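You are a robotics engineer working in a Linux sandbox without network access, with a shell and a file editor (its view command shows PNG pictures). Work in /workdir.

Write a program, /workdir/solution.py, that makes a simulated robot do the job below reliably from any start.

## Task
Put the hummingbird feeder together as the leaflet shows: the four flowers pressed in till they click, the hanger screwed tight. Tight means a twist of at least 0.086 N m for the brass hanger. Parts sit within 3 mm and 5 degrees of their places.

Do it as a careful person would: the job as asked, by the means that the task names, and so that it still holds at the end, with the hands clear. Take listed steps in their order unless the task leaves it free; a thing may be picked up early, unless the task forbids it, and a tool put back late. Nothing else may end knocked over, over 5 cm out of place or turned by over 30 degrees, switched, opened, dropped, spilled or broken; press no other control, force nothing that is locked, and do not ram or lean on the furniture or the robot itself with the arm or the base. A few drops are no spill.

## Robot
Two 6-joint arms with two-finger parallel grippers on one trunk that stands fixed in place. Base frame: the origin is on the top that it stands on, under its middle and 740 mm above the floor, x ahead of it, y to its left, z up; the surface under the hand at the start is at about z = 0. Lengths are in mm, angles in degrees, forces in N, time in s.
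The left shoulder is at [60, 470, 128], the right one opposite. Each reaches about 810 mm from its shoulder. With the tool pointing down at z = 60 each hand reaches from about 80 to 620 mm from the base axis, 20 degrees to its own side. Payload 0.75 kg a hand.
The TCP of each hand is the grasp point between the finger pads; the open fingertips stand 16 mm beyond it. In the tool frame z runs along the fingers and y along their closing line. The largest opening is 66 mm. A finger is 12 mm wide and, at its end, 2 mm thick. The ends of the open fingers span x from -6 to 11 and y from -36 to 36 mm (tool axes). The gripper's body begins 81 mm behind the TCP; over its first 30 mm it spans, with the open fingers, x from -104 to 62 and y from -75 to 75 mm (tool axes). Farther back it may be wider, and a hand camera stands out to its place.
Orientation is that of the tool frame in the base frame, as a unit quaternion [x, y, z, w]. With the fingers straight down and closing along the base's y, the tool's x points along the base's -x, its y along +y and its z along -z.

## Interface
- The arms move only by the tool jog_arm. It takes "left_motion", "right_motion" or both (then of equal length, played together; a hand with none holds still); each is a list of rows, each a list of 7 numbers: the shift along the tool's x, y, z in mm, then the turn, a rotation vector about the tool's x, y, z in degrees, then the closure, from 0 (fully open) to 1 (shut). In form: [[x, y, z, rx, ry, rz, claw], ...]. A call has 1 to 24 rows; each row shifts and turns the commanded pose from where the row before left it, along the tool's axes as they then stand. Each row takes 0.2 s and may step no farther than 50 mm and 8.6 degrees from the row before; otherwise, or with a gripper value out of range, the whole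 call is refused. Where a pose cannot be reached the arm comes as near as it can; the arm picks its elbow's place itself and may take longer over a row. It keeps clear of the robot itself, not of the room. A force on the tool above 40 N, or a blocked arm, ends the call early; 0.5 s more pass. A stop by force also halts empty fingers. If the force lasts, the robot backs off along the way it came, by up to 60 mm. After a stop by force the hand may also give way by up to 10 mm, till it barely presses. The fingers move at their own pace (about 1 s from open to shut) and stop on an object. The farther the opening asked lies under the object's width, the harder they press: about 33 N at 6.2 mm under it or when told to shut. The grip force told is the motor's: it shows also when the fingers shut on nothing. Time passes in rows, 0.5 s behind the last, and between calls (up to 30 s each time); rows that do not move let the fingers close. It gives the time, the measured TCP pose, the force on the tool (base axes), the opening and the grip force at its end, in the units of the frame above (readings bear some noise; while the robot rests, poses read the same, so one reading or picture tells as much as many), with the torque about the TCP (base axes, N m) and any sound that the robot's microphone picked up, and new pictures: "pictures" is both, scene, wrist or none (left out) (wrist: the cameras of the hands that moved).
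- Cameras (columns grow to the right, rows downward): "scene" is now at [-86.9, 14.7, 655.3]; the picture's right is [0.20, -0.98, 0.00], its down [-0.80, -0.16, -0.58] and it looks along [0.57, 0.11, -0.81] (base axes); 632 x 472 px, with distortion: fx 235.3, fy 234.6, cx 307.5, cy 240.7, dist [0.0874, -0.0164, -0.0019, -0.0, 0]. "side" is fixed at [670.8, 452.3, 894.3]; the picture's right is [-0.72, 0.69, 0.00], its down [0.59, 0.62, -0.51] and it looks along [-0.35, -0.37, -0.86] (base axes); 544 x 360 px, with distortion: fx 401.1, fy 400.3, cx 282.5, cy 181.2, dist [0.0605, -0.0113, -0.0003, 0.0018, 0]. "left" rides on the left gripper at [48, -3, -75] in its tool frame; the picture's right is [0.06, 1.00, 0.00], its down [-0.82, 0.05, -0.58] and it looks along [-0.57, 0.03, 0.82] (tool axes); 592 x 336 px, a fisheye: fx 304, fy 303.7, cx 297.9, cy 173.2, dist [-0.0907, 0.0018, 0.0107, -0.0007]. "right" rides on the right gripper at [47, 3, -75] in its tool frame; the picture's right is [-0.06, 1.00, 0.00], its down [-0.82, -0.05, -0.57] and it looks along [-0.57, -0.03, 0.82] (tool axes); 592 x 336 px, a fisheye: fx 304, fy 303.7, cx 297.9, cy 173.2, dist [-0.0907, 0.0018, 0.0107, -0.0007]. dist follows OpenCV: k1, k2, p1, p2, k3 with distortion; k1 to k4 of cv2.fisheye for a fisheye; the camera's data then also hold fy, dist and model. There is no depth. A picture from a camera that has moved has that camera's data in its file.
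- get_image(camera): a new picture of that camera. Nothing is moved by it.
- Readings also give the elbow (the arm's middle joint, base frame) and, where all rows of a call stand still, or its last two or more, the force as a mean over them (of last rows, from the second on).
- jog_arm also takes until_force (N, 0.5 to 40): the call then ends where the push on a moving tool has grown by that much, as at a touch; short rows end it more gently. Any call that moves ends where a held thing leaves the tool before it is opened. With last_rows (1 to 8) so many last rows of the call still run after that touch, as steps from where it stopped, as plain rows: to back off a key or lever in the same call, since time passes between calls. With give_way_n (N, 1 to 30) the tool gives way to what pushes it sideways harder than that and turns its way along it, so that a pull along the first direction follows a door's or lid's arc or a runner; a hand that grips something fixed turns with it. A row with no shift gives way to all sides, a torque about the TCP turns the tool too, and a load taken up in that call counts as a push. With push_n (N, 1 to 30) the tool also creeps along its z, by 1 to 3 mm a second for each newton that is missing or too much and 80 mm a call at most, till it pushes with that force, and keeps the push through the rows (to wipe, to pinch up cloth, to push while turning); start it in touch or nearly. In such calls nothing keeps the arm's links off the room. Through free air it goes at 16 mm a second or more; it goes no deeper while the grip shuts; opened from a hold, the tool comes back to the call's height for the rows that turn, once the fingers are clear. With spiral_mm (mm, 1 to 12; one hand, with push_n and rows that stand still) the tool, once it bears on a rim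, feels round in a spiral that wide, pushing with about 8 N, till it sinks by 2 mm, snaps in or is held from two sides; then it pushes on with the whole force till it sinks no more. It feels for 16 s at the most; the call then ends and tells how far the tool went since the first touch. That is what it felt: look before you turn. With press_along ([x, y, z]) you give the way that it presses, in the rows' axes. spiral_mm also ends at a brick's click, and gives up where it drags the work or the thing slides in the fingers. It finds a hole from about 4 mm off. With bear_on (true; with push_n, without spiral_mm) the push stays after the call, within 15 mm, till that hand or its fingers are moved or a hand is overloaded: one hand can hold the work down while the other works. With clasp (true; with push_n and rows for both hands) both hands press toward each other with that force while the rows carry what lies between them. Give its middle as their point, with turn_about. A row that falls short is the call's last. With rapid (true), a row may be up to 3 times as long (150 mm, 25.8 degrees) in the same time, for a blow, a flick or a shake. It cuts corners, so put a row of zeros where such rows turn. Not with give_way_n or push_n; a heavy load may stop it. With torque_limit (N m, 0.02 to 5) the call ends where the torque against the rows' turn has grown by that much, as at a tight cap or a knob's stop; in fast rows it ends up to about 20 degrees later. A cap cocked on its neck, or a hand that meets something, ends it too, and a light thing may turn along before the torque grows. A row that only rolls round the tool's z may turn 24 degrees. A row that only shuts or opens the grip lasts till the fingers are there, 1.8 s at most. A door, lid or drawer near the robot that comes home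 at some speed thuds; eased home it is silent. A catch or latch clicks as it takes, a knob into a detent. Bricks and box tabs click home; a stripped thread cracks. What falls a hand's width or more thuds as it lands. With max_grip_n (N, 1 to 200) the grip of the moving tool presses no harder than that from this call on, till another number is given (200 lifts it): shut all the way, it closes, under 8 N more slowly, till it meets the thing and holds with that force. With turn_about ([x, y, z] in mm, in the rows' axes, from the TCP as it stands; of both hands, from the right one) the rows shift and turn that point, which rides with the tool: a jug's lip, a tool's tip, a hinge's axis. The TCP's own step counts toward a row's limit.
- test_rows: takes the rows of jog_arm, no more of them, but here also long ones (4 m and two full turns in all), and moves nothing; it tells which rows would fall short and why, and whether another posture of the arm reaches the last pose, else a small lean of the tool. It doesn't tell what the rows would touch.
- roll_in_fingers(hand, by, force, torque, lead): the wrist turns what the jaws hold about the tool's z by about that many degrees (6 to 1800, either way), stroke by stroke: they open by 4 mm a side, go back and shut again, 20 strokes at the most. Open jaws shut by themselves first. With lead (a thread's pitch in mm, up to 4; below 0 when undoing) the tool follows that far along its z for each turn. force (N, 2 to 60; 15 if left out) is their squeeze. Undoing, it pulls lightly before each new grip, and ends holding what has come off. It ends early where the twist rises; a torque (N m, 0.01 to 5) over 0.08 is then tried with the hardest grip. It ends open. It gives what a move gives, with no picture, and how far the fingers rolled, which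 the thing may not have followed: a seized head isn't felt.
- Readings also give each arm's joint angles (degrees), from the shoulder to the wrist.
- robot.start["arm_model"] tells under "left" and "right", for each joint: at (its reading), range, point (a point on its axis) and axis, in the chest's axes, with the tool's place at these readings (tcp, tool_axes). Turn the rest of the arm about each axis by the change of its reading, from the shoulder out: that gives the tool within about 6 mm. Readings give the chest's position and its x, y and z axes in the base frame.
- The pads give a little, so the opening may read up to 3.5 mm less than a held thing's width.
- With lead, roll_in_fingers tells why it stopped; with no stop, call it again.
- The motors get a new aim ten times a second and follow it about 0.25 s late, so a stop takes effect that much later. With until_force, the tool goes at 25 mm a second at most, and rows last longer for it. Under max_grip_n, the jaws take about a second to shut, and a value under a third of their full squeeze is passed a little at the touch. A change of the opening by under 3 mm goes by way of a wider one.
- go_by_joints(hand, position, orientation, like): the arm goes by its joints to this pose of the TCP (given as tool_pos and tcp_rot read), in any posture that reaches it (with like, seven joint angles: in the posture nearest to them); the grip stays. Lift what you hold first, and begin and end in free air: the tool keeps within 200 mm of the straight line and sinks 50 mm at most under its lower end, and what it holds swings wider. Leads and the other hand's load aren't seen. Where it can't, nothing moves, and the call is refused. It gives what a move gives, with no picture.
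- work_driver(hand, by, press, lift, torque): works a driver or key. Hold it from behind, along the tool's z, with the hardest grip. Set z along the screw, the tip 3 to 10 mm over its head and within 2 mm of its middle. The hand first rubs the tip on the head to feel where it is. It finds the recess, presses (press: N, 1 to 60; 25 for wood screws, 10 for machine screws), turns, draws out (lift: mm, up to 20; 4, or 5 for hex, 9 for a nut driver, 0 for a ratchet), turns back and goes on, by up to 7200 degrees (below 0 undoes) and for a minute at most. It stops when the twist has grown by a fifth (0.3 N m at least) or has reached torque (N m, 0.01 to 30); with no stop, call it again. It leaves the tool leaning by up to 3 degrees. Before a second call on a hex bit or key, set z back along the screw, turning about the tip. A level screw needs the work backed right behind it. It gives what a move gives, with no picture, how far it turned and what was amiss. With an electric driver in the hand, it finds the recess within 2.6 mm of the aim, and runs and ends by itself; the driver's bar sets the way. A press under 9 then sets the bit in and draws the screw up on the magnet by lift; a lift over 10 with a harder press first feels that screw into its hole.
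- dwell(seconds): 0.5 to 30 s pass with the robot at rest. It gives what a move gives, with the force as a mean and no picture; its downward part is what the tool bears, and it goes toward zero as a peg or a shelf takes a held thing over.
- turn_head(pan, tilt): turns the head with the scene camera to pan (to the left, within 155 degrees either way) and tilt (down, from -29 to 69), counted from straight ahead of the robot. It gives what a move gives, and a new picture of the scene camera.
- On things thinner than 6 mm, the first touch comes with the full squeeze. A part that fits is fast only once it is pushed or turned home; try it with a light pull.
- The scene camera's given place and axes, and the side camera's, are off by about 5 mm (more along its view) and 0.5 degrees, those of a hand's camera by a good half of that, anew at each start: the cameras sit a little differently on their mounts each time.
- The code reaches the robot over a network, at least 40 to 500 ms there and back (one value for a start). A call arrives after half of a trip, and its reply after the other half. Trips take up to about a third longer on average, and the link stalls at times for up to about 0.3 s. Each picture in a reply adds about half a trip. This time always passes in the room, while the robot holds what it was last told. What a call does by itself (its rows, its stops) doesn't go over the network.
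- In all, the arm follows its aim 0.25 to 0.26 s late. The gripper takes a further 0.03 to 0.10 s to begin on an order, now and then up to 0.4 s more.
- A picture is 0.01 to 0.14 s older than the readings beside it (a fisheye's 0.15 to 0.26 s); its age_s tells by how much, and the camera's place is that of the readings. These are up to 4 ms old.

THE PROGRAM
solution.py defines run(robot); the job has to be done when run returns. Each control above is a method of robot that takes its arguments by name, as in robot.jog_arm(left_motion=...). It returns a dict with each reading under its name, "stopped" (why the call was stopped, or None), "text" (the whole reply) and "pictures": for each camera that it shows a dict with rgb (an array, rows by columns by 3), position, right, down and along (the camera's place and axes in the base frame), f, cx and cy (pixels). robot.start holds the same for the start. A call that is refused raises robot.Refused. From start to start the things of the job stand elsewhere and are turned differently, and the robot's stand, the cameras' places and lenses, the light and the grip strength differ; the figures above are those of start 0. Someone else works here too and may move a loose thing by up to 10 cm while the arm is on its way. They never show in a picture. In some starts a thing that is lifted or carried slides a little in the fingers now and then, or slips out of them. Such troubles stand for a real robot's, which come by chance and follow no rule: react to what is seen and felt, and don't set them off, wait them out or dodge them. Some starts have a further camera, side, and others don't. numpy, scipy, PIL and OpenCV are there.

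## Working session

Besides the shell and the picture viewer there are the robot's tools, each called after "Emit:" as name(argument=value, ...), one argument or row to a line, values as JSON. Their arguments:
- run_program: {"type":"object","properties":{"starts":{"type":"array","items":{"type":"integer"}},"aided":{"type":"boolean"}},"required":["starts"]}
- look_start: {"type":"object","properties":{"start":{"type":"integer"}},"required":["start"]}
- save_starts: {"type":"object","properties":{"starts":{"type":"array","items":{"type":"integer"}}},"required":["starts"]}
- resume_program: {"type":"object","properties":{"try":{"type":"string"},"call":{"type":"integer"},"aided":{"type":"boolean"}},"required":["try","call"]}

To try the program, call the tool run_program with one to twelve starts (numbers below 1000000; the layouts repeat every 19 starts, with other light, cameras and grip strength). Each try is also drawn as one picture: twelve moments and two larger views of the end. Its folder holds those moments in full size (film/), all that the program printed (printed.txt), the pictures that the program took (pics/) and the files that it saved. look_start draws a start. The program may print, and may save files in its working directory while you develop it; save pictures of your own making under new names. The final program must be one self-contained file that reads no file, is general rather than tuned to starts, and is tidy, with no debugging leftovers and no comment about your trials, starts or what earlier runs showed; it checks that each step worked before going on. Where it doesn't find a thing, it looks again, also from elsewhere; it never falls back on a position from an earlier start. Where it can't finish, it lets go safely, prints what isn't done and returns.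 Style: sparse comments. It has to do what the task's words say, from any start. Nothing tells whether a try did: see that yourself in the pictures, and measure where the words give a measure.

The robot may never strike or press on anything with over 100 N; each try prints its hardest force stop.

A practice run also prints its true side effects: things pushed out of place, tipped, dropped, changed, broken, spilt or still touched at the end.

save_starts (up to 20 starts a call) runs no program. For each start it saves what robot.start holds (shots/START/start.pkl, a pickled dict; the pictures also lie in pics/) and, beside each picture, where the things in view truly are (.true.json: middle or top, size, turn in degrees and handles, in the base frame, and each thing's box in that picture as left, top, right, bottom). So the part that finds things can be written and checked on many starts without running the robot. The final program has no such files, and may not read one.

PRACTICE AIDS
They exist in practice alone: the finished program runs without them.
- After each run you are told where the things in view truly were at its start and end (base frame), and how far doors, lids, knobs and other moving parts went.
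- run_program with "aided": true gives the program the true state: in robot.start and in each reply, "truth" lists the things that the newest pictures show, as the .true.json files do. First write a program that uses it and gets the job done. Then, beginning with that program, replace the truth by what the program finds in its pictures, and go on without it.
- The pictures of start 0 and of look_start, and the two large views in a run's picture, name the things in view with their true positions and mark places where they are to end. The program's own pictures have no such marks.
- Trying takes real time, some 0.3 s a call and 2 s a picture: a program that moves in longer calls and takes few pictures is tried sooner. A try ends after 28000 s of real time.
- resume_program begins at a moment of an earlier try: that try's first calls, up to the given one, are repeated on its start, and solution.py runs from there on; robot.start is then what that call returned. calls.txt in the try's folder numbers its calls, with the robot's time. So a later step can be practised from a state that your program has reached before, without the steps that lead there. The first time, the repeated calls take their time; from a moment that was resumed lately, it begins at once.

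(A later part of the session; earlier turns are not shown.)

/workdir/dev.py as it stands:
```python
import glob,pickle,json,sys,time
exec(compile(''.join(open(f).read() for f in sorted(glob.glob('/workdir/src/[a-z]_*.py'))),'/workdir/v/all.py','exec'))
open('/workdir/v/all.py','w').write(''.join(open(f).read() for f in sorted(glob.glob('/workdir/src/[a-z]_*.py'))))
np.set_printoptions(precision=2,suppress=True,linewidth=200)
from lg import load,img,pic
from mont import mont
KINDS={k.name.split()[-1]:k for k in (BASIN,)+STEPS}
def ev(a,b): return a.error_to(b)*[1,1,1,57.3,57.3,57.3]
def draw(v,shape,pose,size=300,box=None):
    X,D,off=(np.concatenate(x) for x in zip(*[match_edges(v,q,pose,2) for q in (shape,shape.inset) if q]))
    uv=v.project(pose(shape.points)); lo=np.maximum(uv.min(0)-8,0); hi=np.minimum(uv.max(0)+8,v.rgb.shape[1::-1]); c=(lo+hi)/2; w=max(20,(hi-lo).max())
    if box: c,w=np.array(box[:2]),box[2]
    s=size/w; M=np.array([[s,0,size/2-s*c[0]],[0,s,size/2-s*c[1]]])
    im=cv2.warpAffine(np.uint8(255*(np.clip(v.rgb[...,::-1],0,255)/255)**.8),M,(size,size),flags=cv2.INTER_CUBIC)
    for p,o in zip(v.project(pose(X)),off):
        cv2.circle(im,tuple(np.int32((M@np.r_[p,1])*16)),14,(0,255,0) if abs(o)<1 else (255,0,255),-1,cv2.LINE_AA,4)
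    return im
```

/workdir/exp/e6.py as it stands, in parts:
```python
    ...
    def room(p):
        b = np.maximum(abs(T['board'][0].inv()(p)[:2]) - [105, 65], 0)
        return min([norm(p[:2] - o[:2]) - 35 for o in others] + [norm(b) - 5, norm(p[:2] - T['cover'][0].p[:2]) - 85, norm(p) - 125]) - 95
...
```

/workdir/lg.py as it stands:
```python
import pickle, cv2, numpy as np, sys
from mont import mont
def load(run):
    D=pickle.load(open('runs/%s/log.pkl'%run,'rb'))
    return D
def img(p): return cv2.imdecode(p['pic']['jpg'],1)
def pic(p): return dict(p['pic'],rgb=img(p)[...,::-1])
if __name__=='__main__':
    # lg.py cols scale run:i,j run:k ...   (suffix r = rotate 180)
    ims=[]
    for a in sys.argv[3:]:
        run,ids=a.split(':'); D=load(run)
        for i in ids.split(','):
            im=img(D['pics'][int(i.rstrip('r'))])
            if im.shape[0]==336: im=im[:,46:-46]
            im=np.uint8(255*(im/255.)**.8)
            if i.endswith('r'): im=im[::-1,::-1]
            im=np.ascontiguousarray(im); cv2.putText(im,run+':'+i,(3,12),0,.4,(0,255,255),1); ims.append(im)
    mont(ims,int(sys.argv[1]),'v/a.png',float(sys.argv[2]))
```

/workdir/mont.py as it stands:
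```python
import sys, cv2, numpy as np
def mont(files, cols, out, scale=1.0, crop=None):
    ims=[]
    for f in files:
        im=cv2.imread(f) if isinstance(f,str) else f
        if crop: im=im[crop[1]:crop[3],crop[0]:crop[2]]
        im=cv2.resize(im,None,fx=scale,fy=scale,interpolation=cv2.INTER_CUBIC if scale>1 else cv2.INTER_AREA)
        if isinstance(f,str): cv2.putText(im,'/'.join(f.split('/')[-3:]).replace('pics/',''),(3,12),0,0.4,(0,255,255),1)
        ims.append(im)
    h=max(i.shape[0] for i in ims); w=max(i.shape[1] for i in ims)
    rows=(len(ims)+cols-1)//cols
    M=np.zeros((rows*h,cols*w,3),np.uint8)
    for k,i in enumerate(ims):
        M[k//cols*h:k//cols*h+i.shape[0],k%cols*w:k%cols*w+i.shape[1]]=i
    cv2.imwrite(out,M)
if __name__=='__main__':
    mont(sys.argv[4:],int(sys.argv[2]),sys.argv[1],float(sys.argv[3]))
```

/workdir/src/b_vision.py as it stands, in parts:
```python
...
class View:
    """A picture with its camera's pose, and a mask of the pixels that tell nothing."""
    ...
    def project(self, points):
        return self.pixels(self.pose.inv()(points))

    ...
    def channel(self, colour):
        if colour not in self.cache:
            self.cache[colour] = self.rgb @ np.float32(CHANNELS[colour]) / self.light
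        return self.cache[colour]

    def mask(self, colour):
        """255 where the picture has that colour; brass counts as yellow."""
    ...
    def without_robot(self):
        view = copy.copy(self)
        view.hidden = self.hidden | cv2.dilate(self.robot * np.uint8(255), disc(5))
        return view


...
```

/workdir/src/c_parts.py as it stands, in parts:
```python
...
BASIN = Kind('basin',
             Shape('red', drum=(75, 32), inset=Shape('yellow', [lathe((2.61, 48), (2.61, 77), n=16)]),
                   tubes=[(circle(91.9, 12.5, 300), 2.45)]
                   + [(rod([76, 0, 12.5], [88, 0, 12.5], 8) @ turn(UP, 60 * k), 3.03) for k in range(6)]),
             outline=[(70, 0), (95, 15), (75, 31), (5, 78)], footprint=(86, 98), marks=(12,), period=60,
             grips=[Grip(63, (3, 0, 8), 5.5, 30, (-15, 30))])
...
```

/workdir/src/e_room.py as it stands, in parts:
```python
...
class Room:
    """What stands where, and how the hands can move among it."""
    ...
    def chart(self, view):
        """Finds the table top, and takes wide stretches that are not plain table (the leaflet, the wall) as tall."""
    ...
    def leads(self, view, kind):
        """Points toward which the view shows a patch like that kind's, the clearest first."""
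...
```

```bash
cd /workdir; cut -c1-220 runs/013_start39/notes.txt | head -24; echo; cut -c1-230 runs/013_start42/notes.txt | grep -v "travel ->" | head -170 | tail -140
```

```text
[0 0s p-1] advance cover
[1 3s p-1]  travel -> left <300.1 469.9 228.1 y180 t180.0> err [-2.1  0.1  1.8  0.   0.1 -0.1] [  0.  -22.9 112.5   0.   90.5   0.1]
[3 6s p-1]  travel -> right <300.1 -470.1 228.1 y180 t180.0> err [-2.4  0.2  1.3 -0.1 -0.1 -0.1] [  0.1 -23.1 112.7  -0.1  90.2   0.3]
[5 7s p0]  find_fingers -> left [-1.1 -1.4  1. ]
[6 7s p1]  find_fingers -> right [-0.  -2.   0.3]
[6 7s p1]  survey None ((basin))
[7 9s p2]   find_board -> board <361.5 -174.0 0.0 y90 t0.0>
[7 9s p2]   inspect [276. 456.  12.] (basin)
[8 12s p2]    travel -> left <179.2 571.3 149.1 y131 t155.0> err [-1.2  0.3  0.3  0.5  0.  -0.2] [  69.1  -33.   138.7  -21.7   86.5 -238.2]
[9 12s p3]    recognise -> [324. 456.  12.] None
[9 12s p3]   inspect [ 130. -225.   15.] (basin)
[10 16s p3]    travel -> right <97.5 -342.1 176.9 y-106 t165.0> err [0.2 0.8 1.4 0.3 0.2 0.5] [ 72.6 -56.4 141.2   0.8  80.   -2. ]
[11 16s p4]   inspect [130. -75.  15.] (basin)
[12 18s p4]    travel -> right <103.1 -232.0 139.9 y-100 t150.0> err [-0.7  1.3 -3.3 -0.6  0.1  0.1] [ 79.9 -38.8 145.9   0.1  43.5  -0.1]
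[13 18s p5]   inspect [130.  75.  15.] (basin)
[13 18s p5]     SETBACK no clear way for the left arm
[13 18s p5] recover left
[13 18s p5] recover right
[13 18s p5] advance cover
[13 18s p5]   SETBACK no clear way for the left arm
[13 18s p5] recover left
[13 18s p5] recover right
[13 18s p5] advance cover
[13 18s p5]   SETBACK no clear way for the left arm

[30 44s p13]   inspect [ 327. -405.   12.] (flower hanger)
[32 47s p14]    recognise -> [ 327. -393.   12.] (p14 hanger fit<330.7 -386.8 11.5 y-8 t95.8> 1.00/127)
[32 47s p14]    register -> hanger<330.7 -386.8 11.5 y-8 t95.8> (true [ 321. -431.    7.] -8.00 96 (-7.00 21.00) err [4.2 4.3 0.4])
[32 47s p14]   inspect [ 468. -153.   12.] (flower hanger)
[34 50s p15]    recognise -> [ 462. -147.   16.] (p15 flower fit<459.8 -147.8 -0.7 y17 t0.7> 0.92/49)
[34 50s p15]    register -> flower<459.8 -147.8 -0.7 y17 t0.7> (true [ 458. -152.   12.] 34.00 0 (0.00 24.00) err [ 2.6  4.4 -0.4])
[34 50s p15]   inspect [ 501. -378.   12.] (flower hanger)
[36 53s p16]    recognise -> [ 495. -366.   16.] (p16 flower fit<492.4 -368.0 -0.3 y47 t0.1> 0.96/50)
[36 53s p16]    register -> flower<492.4 -368.0 -0.3 y47 t0.1> (true [ 488. -372.   12.] -152.00 0 (0.00 24.00) err [4.9 4.5 0.1])
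[36 53s p16]  basin_spot -> [220.   0.   0.] 0.00 103.87
[36 53s p16]  basin_spot -> [220.   0.   0.] 0.00 103.87
[36 53s p16]  plan -> 0 (grip63 0) <220.0 0.0 0.0 y0 t0.0> <220.8 -2.9 71.0 y105 t180.0> True
[36 53s p16]  grasp left basin<378.0 43.6 0.0 y20 t0.0> grip63 <379.7 41.1 71.0 y125 t180.0>
[39 59s p17]   locate -> p17 basin fit<378.7 41.7 2.8 y20 t0.4> 0.99/260
[40 61s p17]   line -> left <380.3 38.8 95.8 y125 t180.0> err [ 1.   1.2 -1.1  0.1 -0.1  0.5] F [ 2.2 -2.8  1.9]
[41 61s p18]   locate -> p18 basin fit<378.9 41.6 2.9 y20 t0.4> 0.98/260
[42 63s p18]   line -> left <380.4 38.8 73.9 y125 t180.0> err [ 0.5  0.7  1.2 -0.   0.   0.1] F [-0.8  1.2  1.3]
[42 63s p18]   close_on left basin<378.9 41.6 2.9 y20 t0.0> <380.4 38.8 73.9 y125 t180.0>
[43 63s p19]    locate -> p19 basin fit<379.0 41.8 3.0 y20 t0.4> 0.97/212
[44 64s p19]    line -> left <380.5 38.9 74.0 y125 t180.0> err [ 0.9 -0.2  0.4 -0.1 -0.1  0.1] F [-3.8  4.9 -0.9]
[45 66s p19]    open -> left 0 4.80
[45 66s p19]  lift left
[46 67s p19]   line -> left <381.0 38.7 95.1 y125 t179.9> err [-1.1  0.1 -4.1  0.5  0.6 -0.1] F [-1.5  1.3 -5.1]
[47 67s p20]  check_hold -> p20 basin fit<378.1 42.2 18.7 y20 t1.0> 0.97/184 in hand <2.0 0.4 72.3 y105 t179.6> w 4.80
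[47 67s p20]  plan -> 0 (grip63 0) <220.0 0.0 0.0 y0 t0.0> <220.8 -2.9 71.0 y105 t180.0> True
[47 67s p20]  set_down left <220.0 0.0 0.0 y0 t0.0> <220.8 -2.9 71.0 y105 t180.0>
[49 69s p21]   check_hold -> p21 basin fit<219.4 2.4 15.3 y-0 t0.4> 0.98/183 in hand <2.0 0.3 72.3 y105 t179.7> w 4.80
[50 71s p21]   line -> left <220.4 -1.6 78.3 y104 t179.7> err [-0.2 -0.7  3.4 -0.3  0.   0.1] F [ 0.4 -1.2  1.1]
[51 73s p21]   line -> left <220.4 -1.6 70.3 y105 t179.7> err [ 0.2 -1.4  4.2 -0.8 -0.3 -0. ] F [ 0.6 -2.6  3.4]
[51 73s p21]   forget basin<220.7 -2.4 0.0 y-0 t0.0>
[51 73s p21]   let_go left
[52 74s p21]    press -> left 2 <220.2 -2.3 74.3 y105 t179.1> F [-0.9 -2.4  0.4] 
[53 75s p21]    open -> left 30 29.90
[54 77s p21]    line -> left <220.5 -1.8 117.7 y105 t178.9> err [ 0.1 -0.2 -2.3  0.  -0.1 -0.2] F [ 0.  -0.1 -3.1]
[54 77s p21] advance cover
[54 77s p21]  survey cover
[56 83s p22]   inspect [219.   0.  12.] (basin)
[58 87s p23]    recognise -> [222.   0.  12.] (p23 basin fit<220.7 0.5 -1.7 y-1 t0.5> 0.97/255)
[58 87s p23]    register -> basin<221.0 1.9 0.0 y-1 t0.0> (true [220.  -1.  39.] -61.00 0 (0.00 78.00) err [ 1.   2.9 -0.5]) [ 1.2 -0.6  0.2 -2.8  0.5  4.6] [ 0.2 -0.2 -0.2  1.  -1.2  2.5]
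[58 87s p23]  basin_spot -> [220.   0.   0.] 0.00 0.00
[58 87s p23]  plan -> 0 (grip22 0) <221.0 1.9 20.0 y0 t0.0> <221.7 -1.0 51.0 y105 t180.0> True
[58 87s p23]  grasp left cover<363.1 303.8 0.0 y75 t0.0> grip22 <365.7 302.3 31.0 y150 t180.0>
[61 93s p24]   locate -> p24 cover fit<363.9 304.9 1.9 y75 t0.3> 1.00/202
[62 95s p24]   line -> left <366.4 303.3 54.9 y150 t180.0> err [-0.5  1.1  1.5 -0.1 -0.1  0.3] F [-0.1 -0.1  2.8]
[63 95s p25]   locate -> p25 cover fit<364.1 304.7 2.2 y75 t0.4> 0.97/219
[64 97s p25]   line -> left <366.6 303.1 33.2 y150 t180.0> err [ 0.6  1.1  0.5 -0.  -0.2  0.2] F [0.6 0.1 3. ]
[64 97s p25]   close_on left cover<364.1 304.7 2.2 y75 t0.4> <366.6 303.1 33.2 y150 t180.0>
[65 97s p26]    locate -> p26 cover fit<364.0 304.8 2.4 y75 t0.4> 0.92/227
[66 98s p26]    line -> left <366.5 303.1 33.4 y150 t180.0> err [-0.3  1.  -1.1  0.2  0.5  0.2] F [-4.9  3.5  1.2]
[67 100s p26]    line -> left <366.5 303.1 33.4 y150 t180.0> err [ 0.5  0.5 -0.4  0.   0.   0.2] F [ 6.  -2.9 -1.6]
[68 101s p26]    open -> left 0 32.90
[68 101s p26]  lift left
[69 103s p26]   line -> left <365.9 303.8 52.8 y149 t179.7> err [-0.7 -0.  -1.7  0.1  0.1 -0. ] F [ 0.6 -0.3 -5.5]
[70 103s p27]  check_hold -> p27 cover fit<364.6 304.9 21.4 y81 t0.7> 0.87/218 in hand <0.9 0.1 29.9 y69 t179.6> w 32.90
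[70 103s p27]  plan -> 0 (grip22 0) <221.0 1.9 20.0 y0 t0.0> <221.7 -1.0 51.0 y105 t180.0> True
[70 103s p27]  mount left <221.0 1.9 20.0 y0 t0.0> <221.7 -1.0 51.0 y105 t180.0>
[72 112s p27]   enter left basin<221.0 1.9 0.0 y-1 t0.0> <0.0 0.0 68.0 y1 t0.0>
[72 112s p27]    line_up left basin<221.0 1.9 0.0 y-1 t0.0> <0.0 0.0 68.0 y1 t0.0>
[74 112s p29]      check_hold -> p28 cover fit<218.3 3.9 83.7 y30 t1.6> 0.85/198 in hand <1.7 0.0 33.9 y67 t178.0> w 32.50
[74 112s p29]      locate -> p28 cover fit<218.3 3.9 83.7 y30 t1.6> 0.85/198
[74 112s p29]      locate -> p28 basin fit<221.0 1.9 0.0 y-1 t0.0> 0.00/0
[74 112s p29]      locate -> p29 cover fit<218.0 1.8 81.8 y34 t1.5> 0.75/83
[74 112s p29]      locate -> p29 basin fit<221.2 1.4 -0.7 y-1 t0.3> 0.97/224
[74 112s p29]     measure -> cover<218.1 3.1 82.5 y30 t1.7> basin<221.3 2.6 0.0 y-1 t0.0> rel <-3.2 0.4 82.5 y31 t1.7> (true [216.   0.  96.] -151.00 2 (80.00 112.00) err [2.2 2.7 0.6]) (true [220.  -1.  39.] -61.00 0 (0.00 78.00)
[75 114s p29]     line -> left <221.5 2.6 107.1 y96 t177.9> err [ 0.7 -1.  -2.4  0.2  0.1  0.2] F [  2.6 -10.    0.1]
[77 114s p31]      check_hold -> p30 cover fit<222.5 4.0 71.3 y29 t0.2> 0.86/202 in hand <1.6 0.0 33.9 y67 t178.0> w 32.50
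[77 114s p31]      locate -> p30 cover fit<222.5 4.0 71.3 y29 t0.2> 0.86/202
[77 114s p31]      locate -> p30 basin fit<221.3 2.6 0.0 y-1 t0.0> 0.00/0
[77 114s p31]      locate -> p31 cover fit<222.3 1.3 69.3 y23 t0.3> 0.91/83
[77 114s p31]      locate -> p31 basin fit<221.2 1.6 -0.7 y-1 t0.3> 0.96/222
[77 114s p31]     measure -> cover<222.3 2.9 70.0 y29 t0.1> basin<221.3 3.0 0.0 y-1 t0.0> rel <1.0 -0.1 70.0 y30 t0.1> (true [220.   1.  83.] -152.00 0 (69.00 98.00) err [2.4 1.9 1.1]) (true [220.  -1.  39.] -61.00 0 (0.00 78.00) 
[80 118s p31]     nudge -> left [-0.8 -0.4  2. ] [ 0.   0.8 -1.4]
[81 120s p31]    dip -> left 7.96 [-0.4 -0.4 -4.8] F [-1.  -0.2  2.3]
[83 120s p33]     check_hold -> p32 cover fit<222.6 5.0 66.6 y29 t0.6> 0.87/206 in hand <1.6 0.1 33.9 y67 t178.0> w 32.50
[83 120s p33]     locate -> p32 cover fit<222.6 5.0 66.6 y29 t0.6> 0.87/206
[83 120s p33]     locate -> p32 basin fit<221.3 3.0 0.0 y-1 t0.0> 0.00/0
[83 120s p33]     locate -> p33 cover fit<221.8 4.2 64.3 y24 t0.5> 0.96/98
[83 120s p33]     locate -> p33 basin fit<221.2 3.9 -0.5 y-1 t0.3> 0.97/218
[83 120s p33]    measure -> cover<222.2 4.6 64.9 y29 t0.6> basin<221.5 4.7 0.0 y-1 t0.0> rel <0.7 -0.1 64.9 y30 t0.6> (true [220.   2.  78.] -152.00 1 (63.00 94.00) err [2.3 2.5 1. ]) (true [219.   1.  39.] -61.00 0 (0.00 78.00) e
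[84 123s p33]   line -> left <221.8 4.7 54.5 y96 t178.0> err [ 1.3 -0.   1.6 -0.  -0.1 -0.2] F [ 0.5 -0.9  4.6]
[85 125s p33]   press -> left 7 <223.1 4.7 56.0 y96 t178.0> F [-0.1  0.8  5.6] 
[85 125s p33]   let_go left
[86 126s p33]    press -> left 2 <223.1 4.7 56.0 y96 t178.0> F [-0.4 -0.1  0.7] 
[87 127s p33]    open -> left 56 55.40
[88 129s p33]    line -> left <222.8 6.2 101.0 y96 t178.0> err [ 1.1 -0.1 -2.5  0.3 -0.  -0.3] F [-0.5 -0.1 -4.4]
[88 129s p33]   accept left cover<221.5 4.7 20.0 y29 t0.1> basin<221.5 4.7 0.0 y-1 t0.0> <0.0 0.0 20.0 y1 t0.0> 2.50
[90 129s p35]     locate -> p34 cover fit<223.6 7.0 21.6 y29 t0.7> 0.89/190
[90 129s p35]     locate -> p34 basin fit<223.0 6.4 2.2 y-1 t0.6> 0.99/193
[90 129s p35]     locate -> p35 cover fit<222.7 6.3 19.4 y28 t0.2> 0.95/148
[90 129s p35]     locate -> p35 basin fit<222.1 5.6 -0.5 y-1 t0.3> 0.97/213
[90 129s p35]    measure -> cover<223.1 6.8 19.7 y28 t0.3> basin<222.6 6.0 0.0 y-1 t0.0> rel <0.5 0.8 19.7 y29 t0.3> (true [221.   4.  34.] -152.00 0 (20.00 48.00) err [ 2.1  2.7 -0.2]) (true [220.   3.  39.] -61.00 0 (0.00 78.00)
[90 129s p35] advance flower
[90 129s p35]  survey flower
[93 141s p36]  basin_spot -> [220.   0.   0.] 0.00 0.00
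[93 141s p36]  plan -> 1 (grip22 0) <180.4 -16.9 23.0 y0 t0.0> <181.2 -14.0 52.5 y-105 t180.0> True
[93 141s p36]  grasp right flower<203.0 -160.6 -2.7 y-15 t0.6> grip22 <203.7 -157.5 26.8 y-105 t180.0>
[95 145s p37]   locate -> p37 flower fit<202.1 -159.7 -1.8 y-15 t0.7> 0.97/75
[96 147s p37]   line -> right <202.7 -156.7 49.7 y-105 t180.0> err [ 0.4  0.1 -1.4 -0.1  0.   0.1] F [0.1 0.5 2.4]
[97 147s p38]   locate -> p38 flower fit<202.5 -159.9 -0.4 y-15 t1.4> 0.94/97
[98 148s p38]   line -> right <203.0 -156.6 29.1 y-105 t180.0> err [ 1.1  1.5  0.5 -0.1 -0.   0.1] F [-0.3  1.4  2.1]
[98 148s p38]   close_on right flower<202.5 -159.9 -0.4 y-15 t1.4> <203.0 -156.6 29.1 y-105 t180.0>
[99 148s p39]    locate -> p39 flower fit<202.0 -159.9 -0.3 y-15 t1.2> 0.97/117
[100 150s p39]    line -> right <202.8 -156.6 29.2 y-105 t180.0> err [ 0.6  0.4 -0.8  0.1 -0.  -0. ] F [ 2.3  4.8 -1.8]
[101 151s p39]    open -> right 0 25.30
[101 151s p39]  lift right
[102 153s p39]   line -> right <203.1 -156.3 48.4 y-106 t179.8> err [-0.1 -0.6 -1.  -0.3  0.4 -0.4] F [-1.2 -0.8 -3.6]
[103 153s p40]  check_hold -> p40 flower fit<203.4 -160.3 19.8 y-16 t4.9> 0.96/78 in hand <3.5 -2.4 27.6 y-90 t174.6> w 25.30
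[103 153s p40]  plan -> 1 (grip22 0) <180.4 -16.9 23.0 y0 t0.0> <181.2 -14.0 52.5 y-105 t180.0> True
[103 153s p40]  mount right <180.4 -16.9 23.0 y0 t0.0> <181.2 -14.0 52.5 y-105 t180.0>
[106 162s p40]   enter right cover<222.6 6.0 20.0 y28 t0.0> <-48.0 0.0 12.0 y-28 t0.0>
[106 162s p40]    line_up right cover<222.6 6.0 20.0 y28 t0.0> <-48.0 0.0 12.0 y-28 t0.0>
[108 162s p42]      check_hold -> p41 flower fit<177.5 -14.6 52.2 y-18 t1.5> 0.90/74 in hand <3.6 -1.5 26.1 y-87 t176.4> w 24.70
[108 162s p42]      locate -> p41 flower fit<177.4 -14.6 52.2 y-18 t1.6> 0.90/74
[108 162s p42]      locate -> p41 cover fit<221.8 6.3 18.0 y28 t0.2> 0.88/222
[108 162s p42]      locate -> p42 flower fit<177.5 -14.6 52.2 y-18 t1.5> 0.00/0
[108 162s p42]      locate -> p42 cover fit<223.6 9.4 19.9 y28 t0.5> 0.79/127
[108 162s p42]     measure -> flower<178.3 -13.2 54.2 y-18 t1.7> cover<222.6 7.6 20.0 y28 t0.0> rel <-48.9 2.5 34.2 y-46 t1.7> (true [177. -17.  65.] 1.00 2 (52.00 78.00) err [2.3 3.4 1.5]) (true [221.   4.  34.] -152.00 0 (20.00 
[109 164s p42]     line -> right <180.6 -12.4 60.1 y-105 t176.6> err [ 0.5 -0.6  1.2 -0.1 -0.2 -0.1] F [1.  0.4 2.7]
[111 164s p44]      check_hold -> p43 flower fit<179.9 -15.3 34.8 y-17 t0.8> 0.93/74 in hand <3.1 -1.6 26.4 y-88 t176.5> w 24.60
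[111 164s p44]      locate -> p43 flower fit<179.6 -14.9 34.7 y-17 t1.8> 0.89/71
[111 164s p44]      locate -> p43 cover fit<221.9 6.0 18.0 y28 t0.1> 0.90/221
[111 164s p44]      locate -> p44 flower fit<179.5 -21.4 33.4 y-17 t0.6> 0.78/14
[111 164s p44]      locate -> p44 cover fit<223.4 9.5 19.9 y27 t0.5> 0.78/121
[111 164s p44]     measure -> flower<180.3 -13.4 36.5 y-17 t1.8> cover<222.6 7.6 20.0 y28 t0.0> rel <-47.2 1.0 16.5 y-44 t1.8> (true [179. -17.  48.] 1.00 1 (36.00 60.00) err [2.1 3.1 0.8]) (true [221.   4.  34.] -152.00 0 (20.00 
[114 168s p44]     nudge -> right [-0.1 -0.5 -0.5] [-0.4 -0.4 -0.7]
[115 170s p44]    dip -> right 10.54 [ -0.7  -1.7 -10.7] F [ 0.1 -1.1  2.4]
[117 170s p46]     check_hold -> p45 flower fit<178.5 -17.2 24.6 y-18 t0.9> 0.96/77 in hand <3.8 -1.6 25.7 y-88 t176.3> w 24.60
[117 170s p46]     locate -> p45 flower fit<178.5 -17.2 24.6 y-17 t0.7> 0.96/78
[117 170s p46]     locate -> p45 cover fit<221.8 6.2 18.1 y27 t0.7> 0.85/212
[117 170s p46]     locate -> p46 flower fit<178.5 -17.2 24.6 y-18 t0.9> 0.00/0
[117 170s p46]     locate -> p46 cover fit<223.1 9.4 19.7 y27 t0.7> 0.78/113
[117 170s p46]    measure -> flower<179.2 -15.8 26.8 y-17 t0.8> cover<222.4 7.7 20.0 y27 t0.0> rel <-49.2 -1.2 6.8 y-45 t0.8> (true [178. -18.  37.] 1.00 1 (25.00 50.00) err [2.  2.1 2.2]) (true [221.   4.  34.] -153.00 0 (20.00 4
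[118 172s p46]    >> heard: snap
[118 172s p46]   line -> right <179.8 -11.9 45.6 y-105 t176.9> err [ 0.9 -0.2  3.1  0.   0.1 -0.1] F [ 2.2  3.4 10.6]
[118 172s p46]   let_go right
[119 173s p46]    press -> right 2 <180.6 -12.0 48.6 y-105 t176.9> F [0.2 0.1 2.1] snap
[120 174s p46]    open -> right 46 45.80
[121 176s p46]    line -> right <182.3 -13.1 93.7 y-105 t176.8> err [-0.4 -1.9 -4.  -0.4  0.2  0.1] F [ 0.5  0.  -3.7]
[121 176s p46]   accept right flower<179.7 -14.3 23.0 y-17 t0.1> cover<222.4 7.7 20.0 y27 t0.0> <-48.0 0.0 3.0 y-28 t0.0> 2.50
[123 176s p48]     locate -> p47 flower fit<179.1 -14.7 23.7 y-17 t0.5> 0.92/84
```

```bash
cd /workdir; for n in 42 44 45; do grep "travel -> left" runs/013_start$n/notes.txt | tail -1; done; python3 - <<'E'
from dev import *
D=load('013_start39'); print(D['start']['arm_model']['left']['range'])
for l in D['log'][6:9]:
    if 'r' in l: print(l['call'],l['r']['left_joint angles'],l['aim']['left'],np.array(l['args'].get('left_motion',[[0]])).round(1)[:,:6].sum(0))
D=load('013_start42'); print(D['log'][-1]['call'],[l['r']['left_joint angles'] for l in D['log'] if 'r' in l][-1])
E
python3 show.py runs/013_start39 2 3; cp v/s.png v/a.png; python3 show.py runs/013_start42 28 29 41 42 44 46
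```

```text
[106 162s p40]   travel -> left <227.7 131.7 81.7 y74 t130.0> err [ 0.7 -0.  -0.9  0.1  0.   0.2] [ -43.5    3.6  132.6  -70.5   45.2 -245.5]
[116 167s p46]   travel -> left <228.6 122.5 96.4 y74 t135.0> err [-0.   2.3 -1.2  0.3 -0.2  0.1] [ -43.3    0.2  128.9  -67.7   45.  -254.9]
[142 198s p57]   travel -> left <296.8 190.5 106.6 y68 t140.0> err [-0.4 -1.  -1.4  0.1 -0.4 -0.3] [ -28.9    3.3  120.4  -47.8   61.8 -251.5]
[[-175.0, 175.0], [-104.0, 70.0], [0.0, 0.0], [2.0, 178.0], [-175.0, 175.0], [-105.0, 126.0], [-175.0, 175.0]]
turn_head [0.0, -22.3, 0.0, 112.7, -0.1, 90.1, -0.2] [  0.   -22.53 112.56   0.    89.97   0.  ] [0]
jog_arm [-69.1, -33.1, 0.0, 138.7, 21.7, 86.5, -121.8] [ 69.24 -33.34 138.51 -22.2   86.49 121.73] [140.   60.9  57.4   6.6 -18.8  51. ]
jog_arm [43.5, 3.8, 0.0, 132.9, 70.7, 45.1, -114.8]
```

View /workdir/v/a.png

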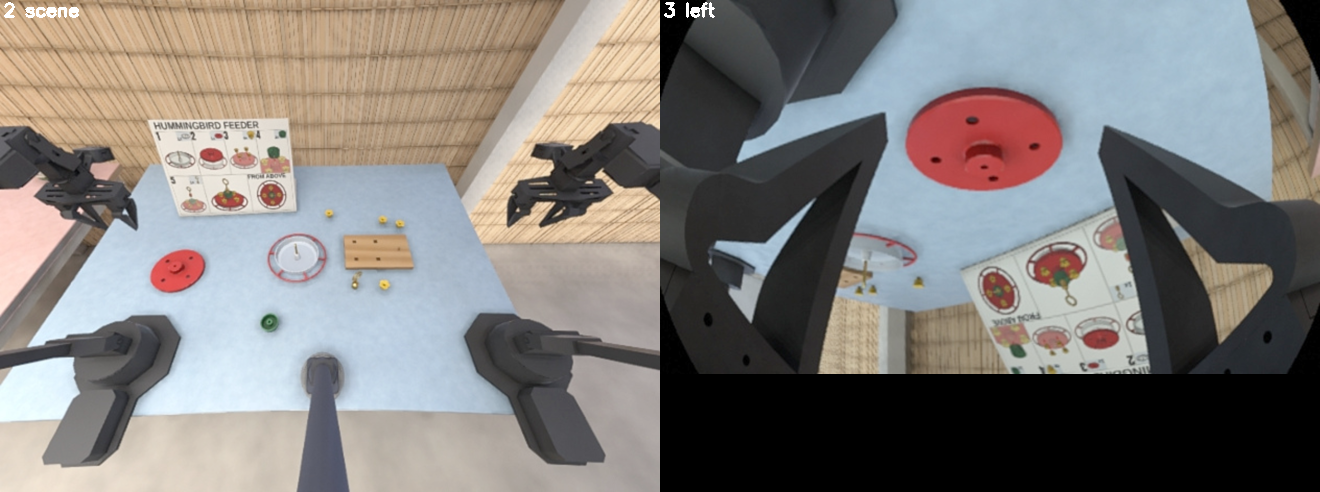

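View /workdir/v/s.png

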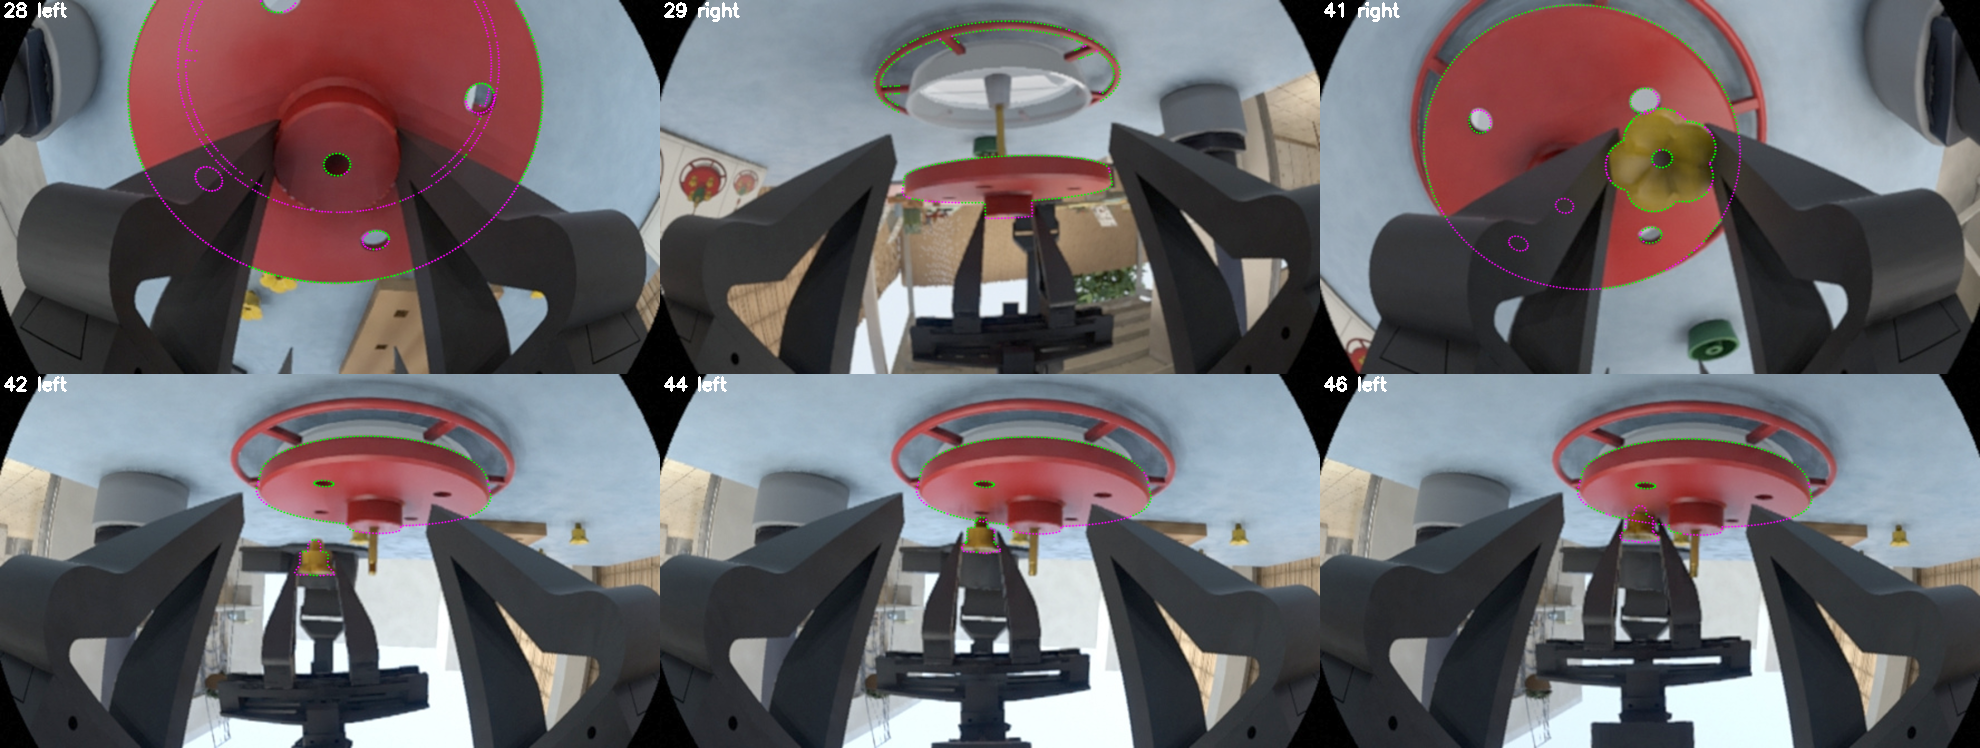

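```bash
cd /workdir; python3 - <<'E'
from dev import *
D=load('013_start39'); v=View(pic(D['pics'][2])).without_robot(); room=Room([]); room.chart(v); print(room.leads(v,BASIN),v.light,v.f)
m=v.mask('red'); a=np.uint8(v.rgb[...,::-1]); uv=v.project([351,80,12]).astype(int); x,y=uv
c=np.hstack([a[y-40:y+40,x-40:x+40],cv2.cvtColor(m,8)[y-40:y+40,x-40:x+40],cv2.cvtColor(np.uint8(np.clip(v.channel('red')*400+100,0,255)),8)[y-40:y+40,x-40:x+40]]); cv2.imwrite('v/a.png',cv2.resize(c,None,fx=6,fy=6,interpolation=0))
print(v.rgb[y,x-32:x-22].astype(int).tolist())
E
```

```text
[array([276., 456.,  12.])] 218.0 [232.4 231.6]
[[177, 196, 213], [173, 190, 208], [169, 191, 205], [173, 191, 205], [178, 179, 197], [186, 162, 176], [155, 97, 109], [132, 60, 64], [125, 61, 62], [122, 67, 72]]
```

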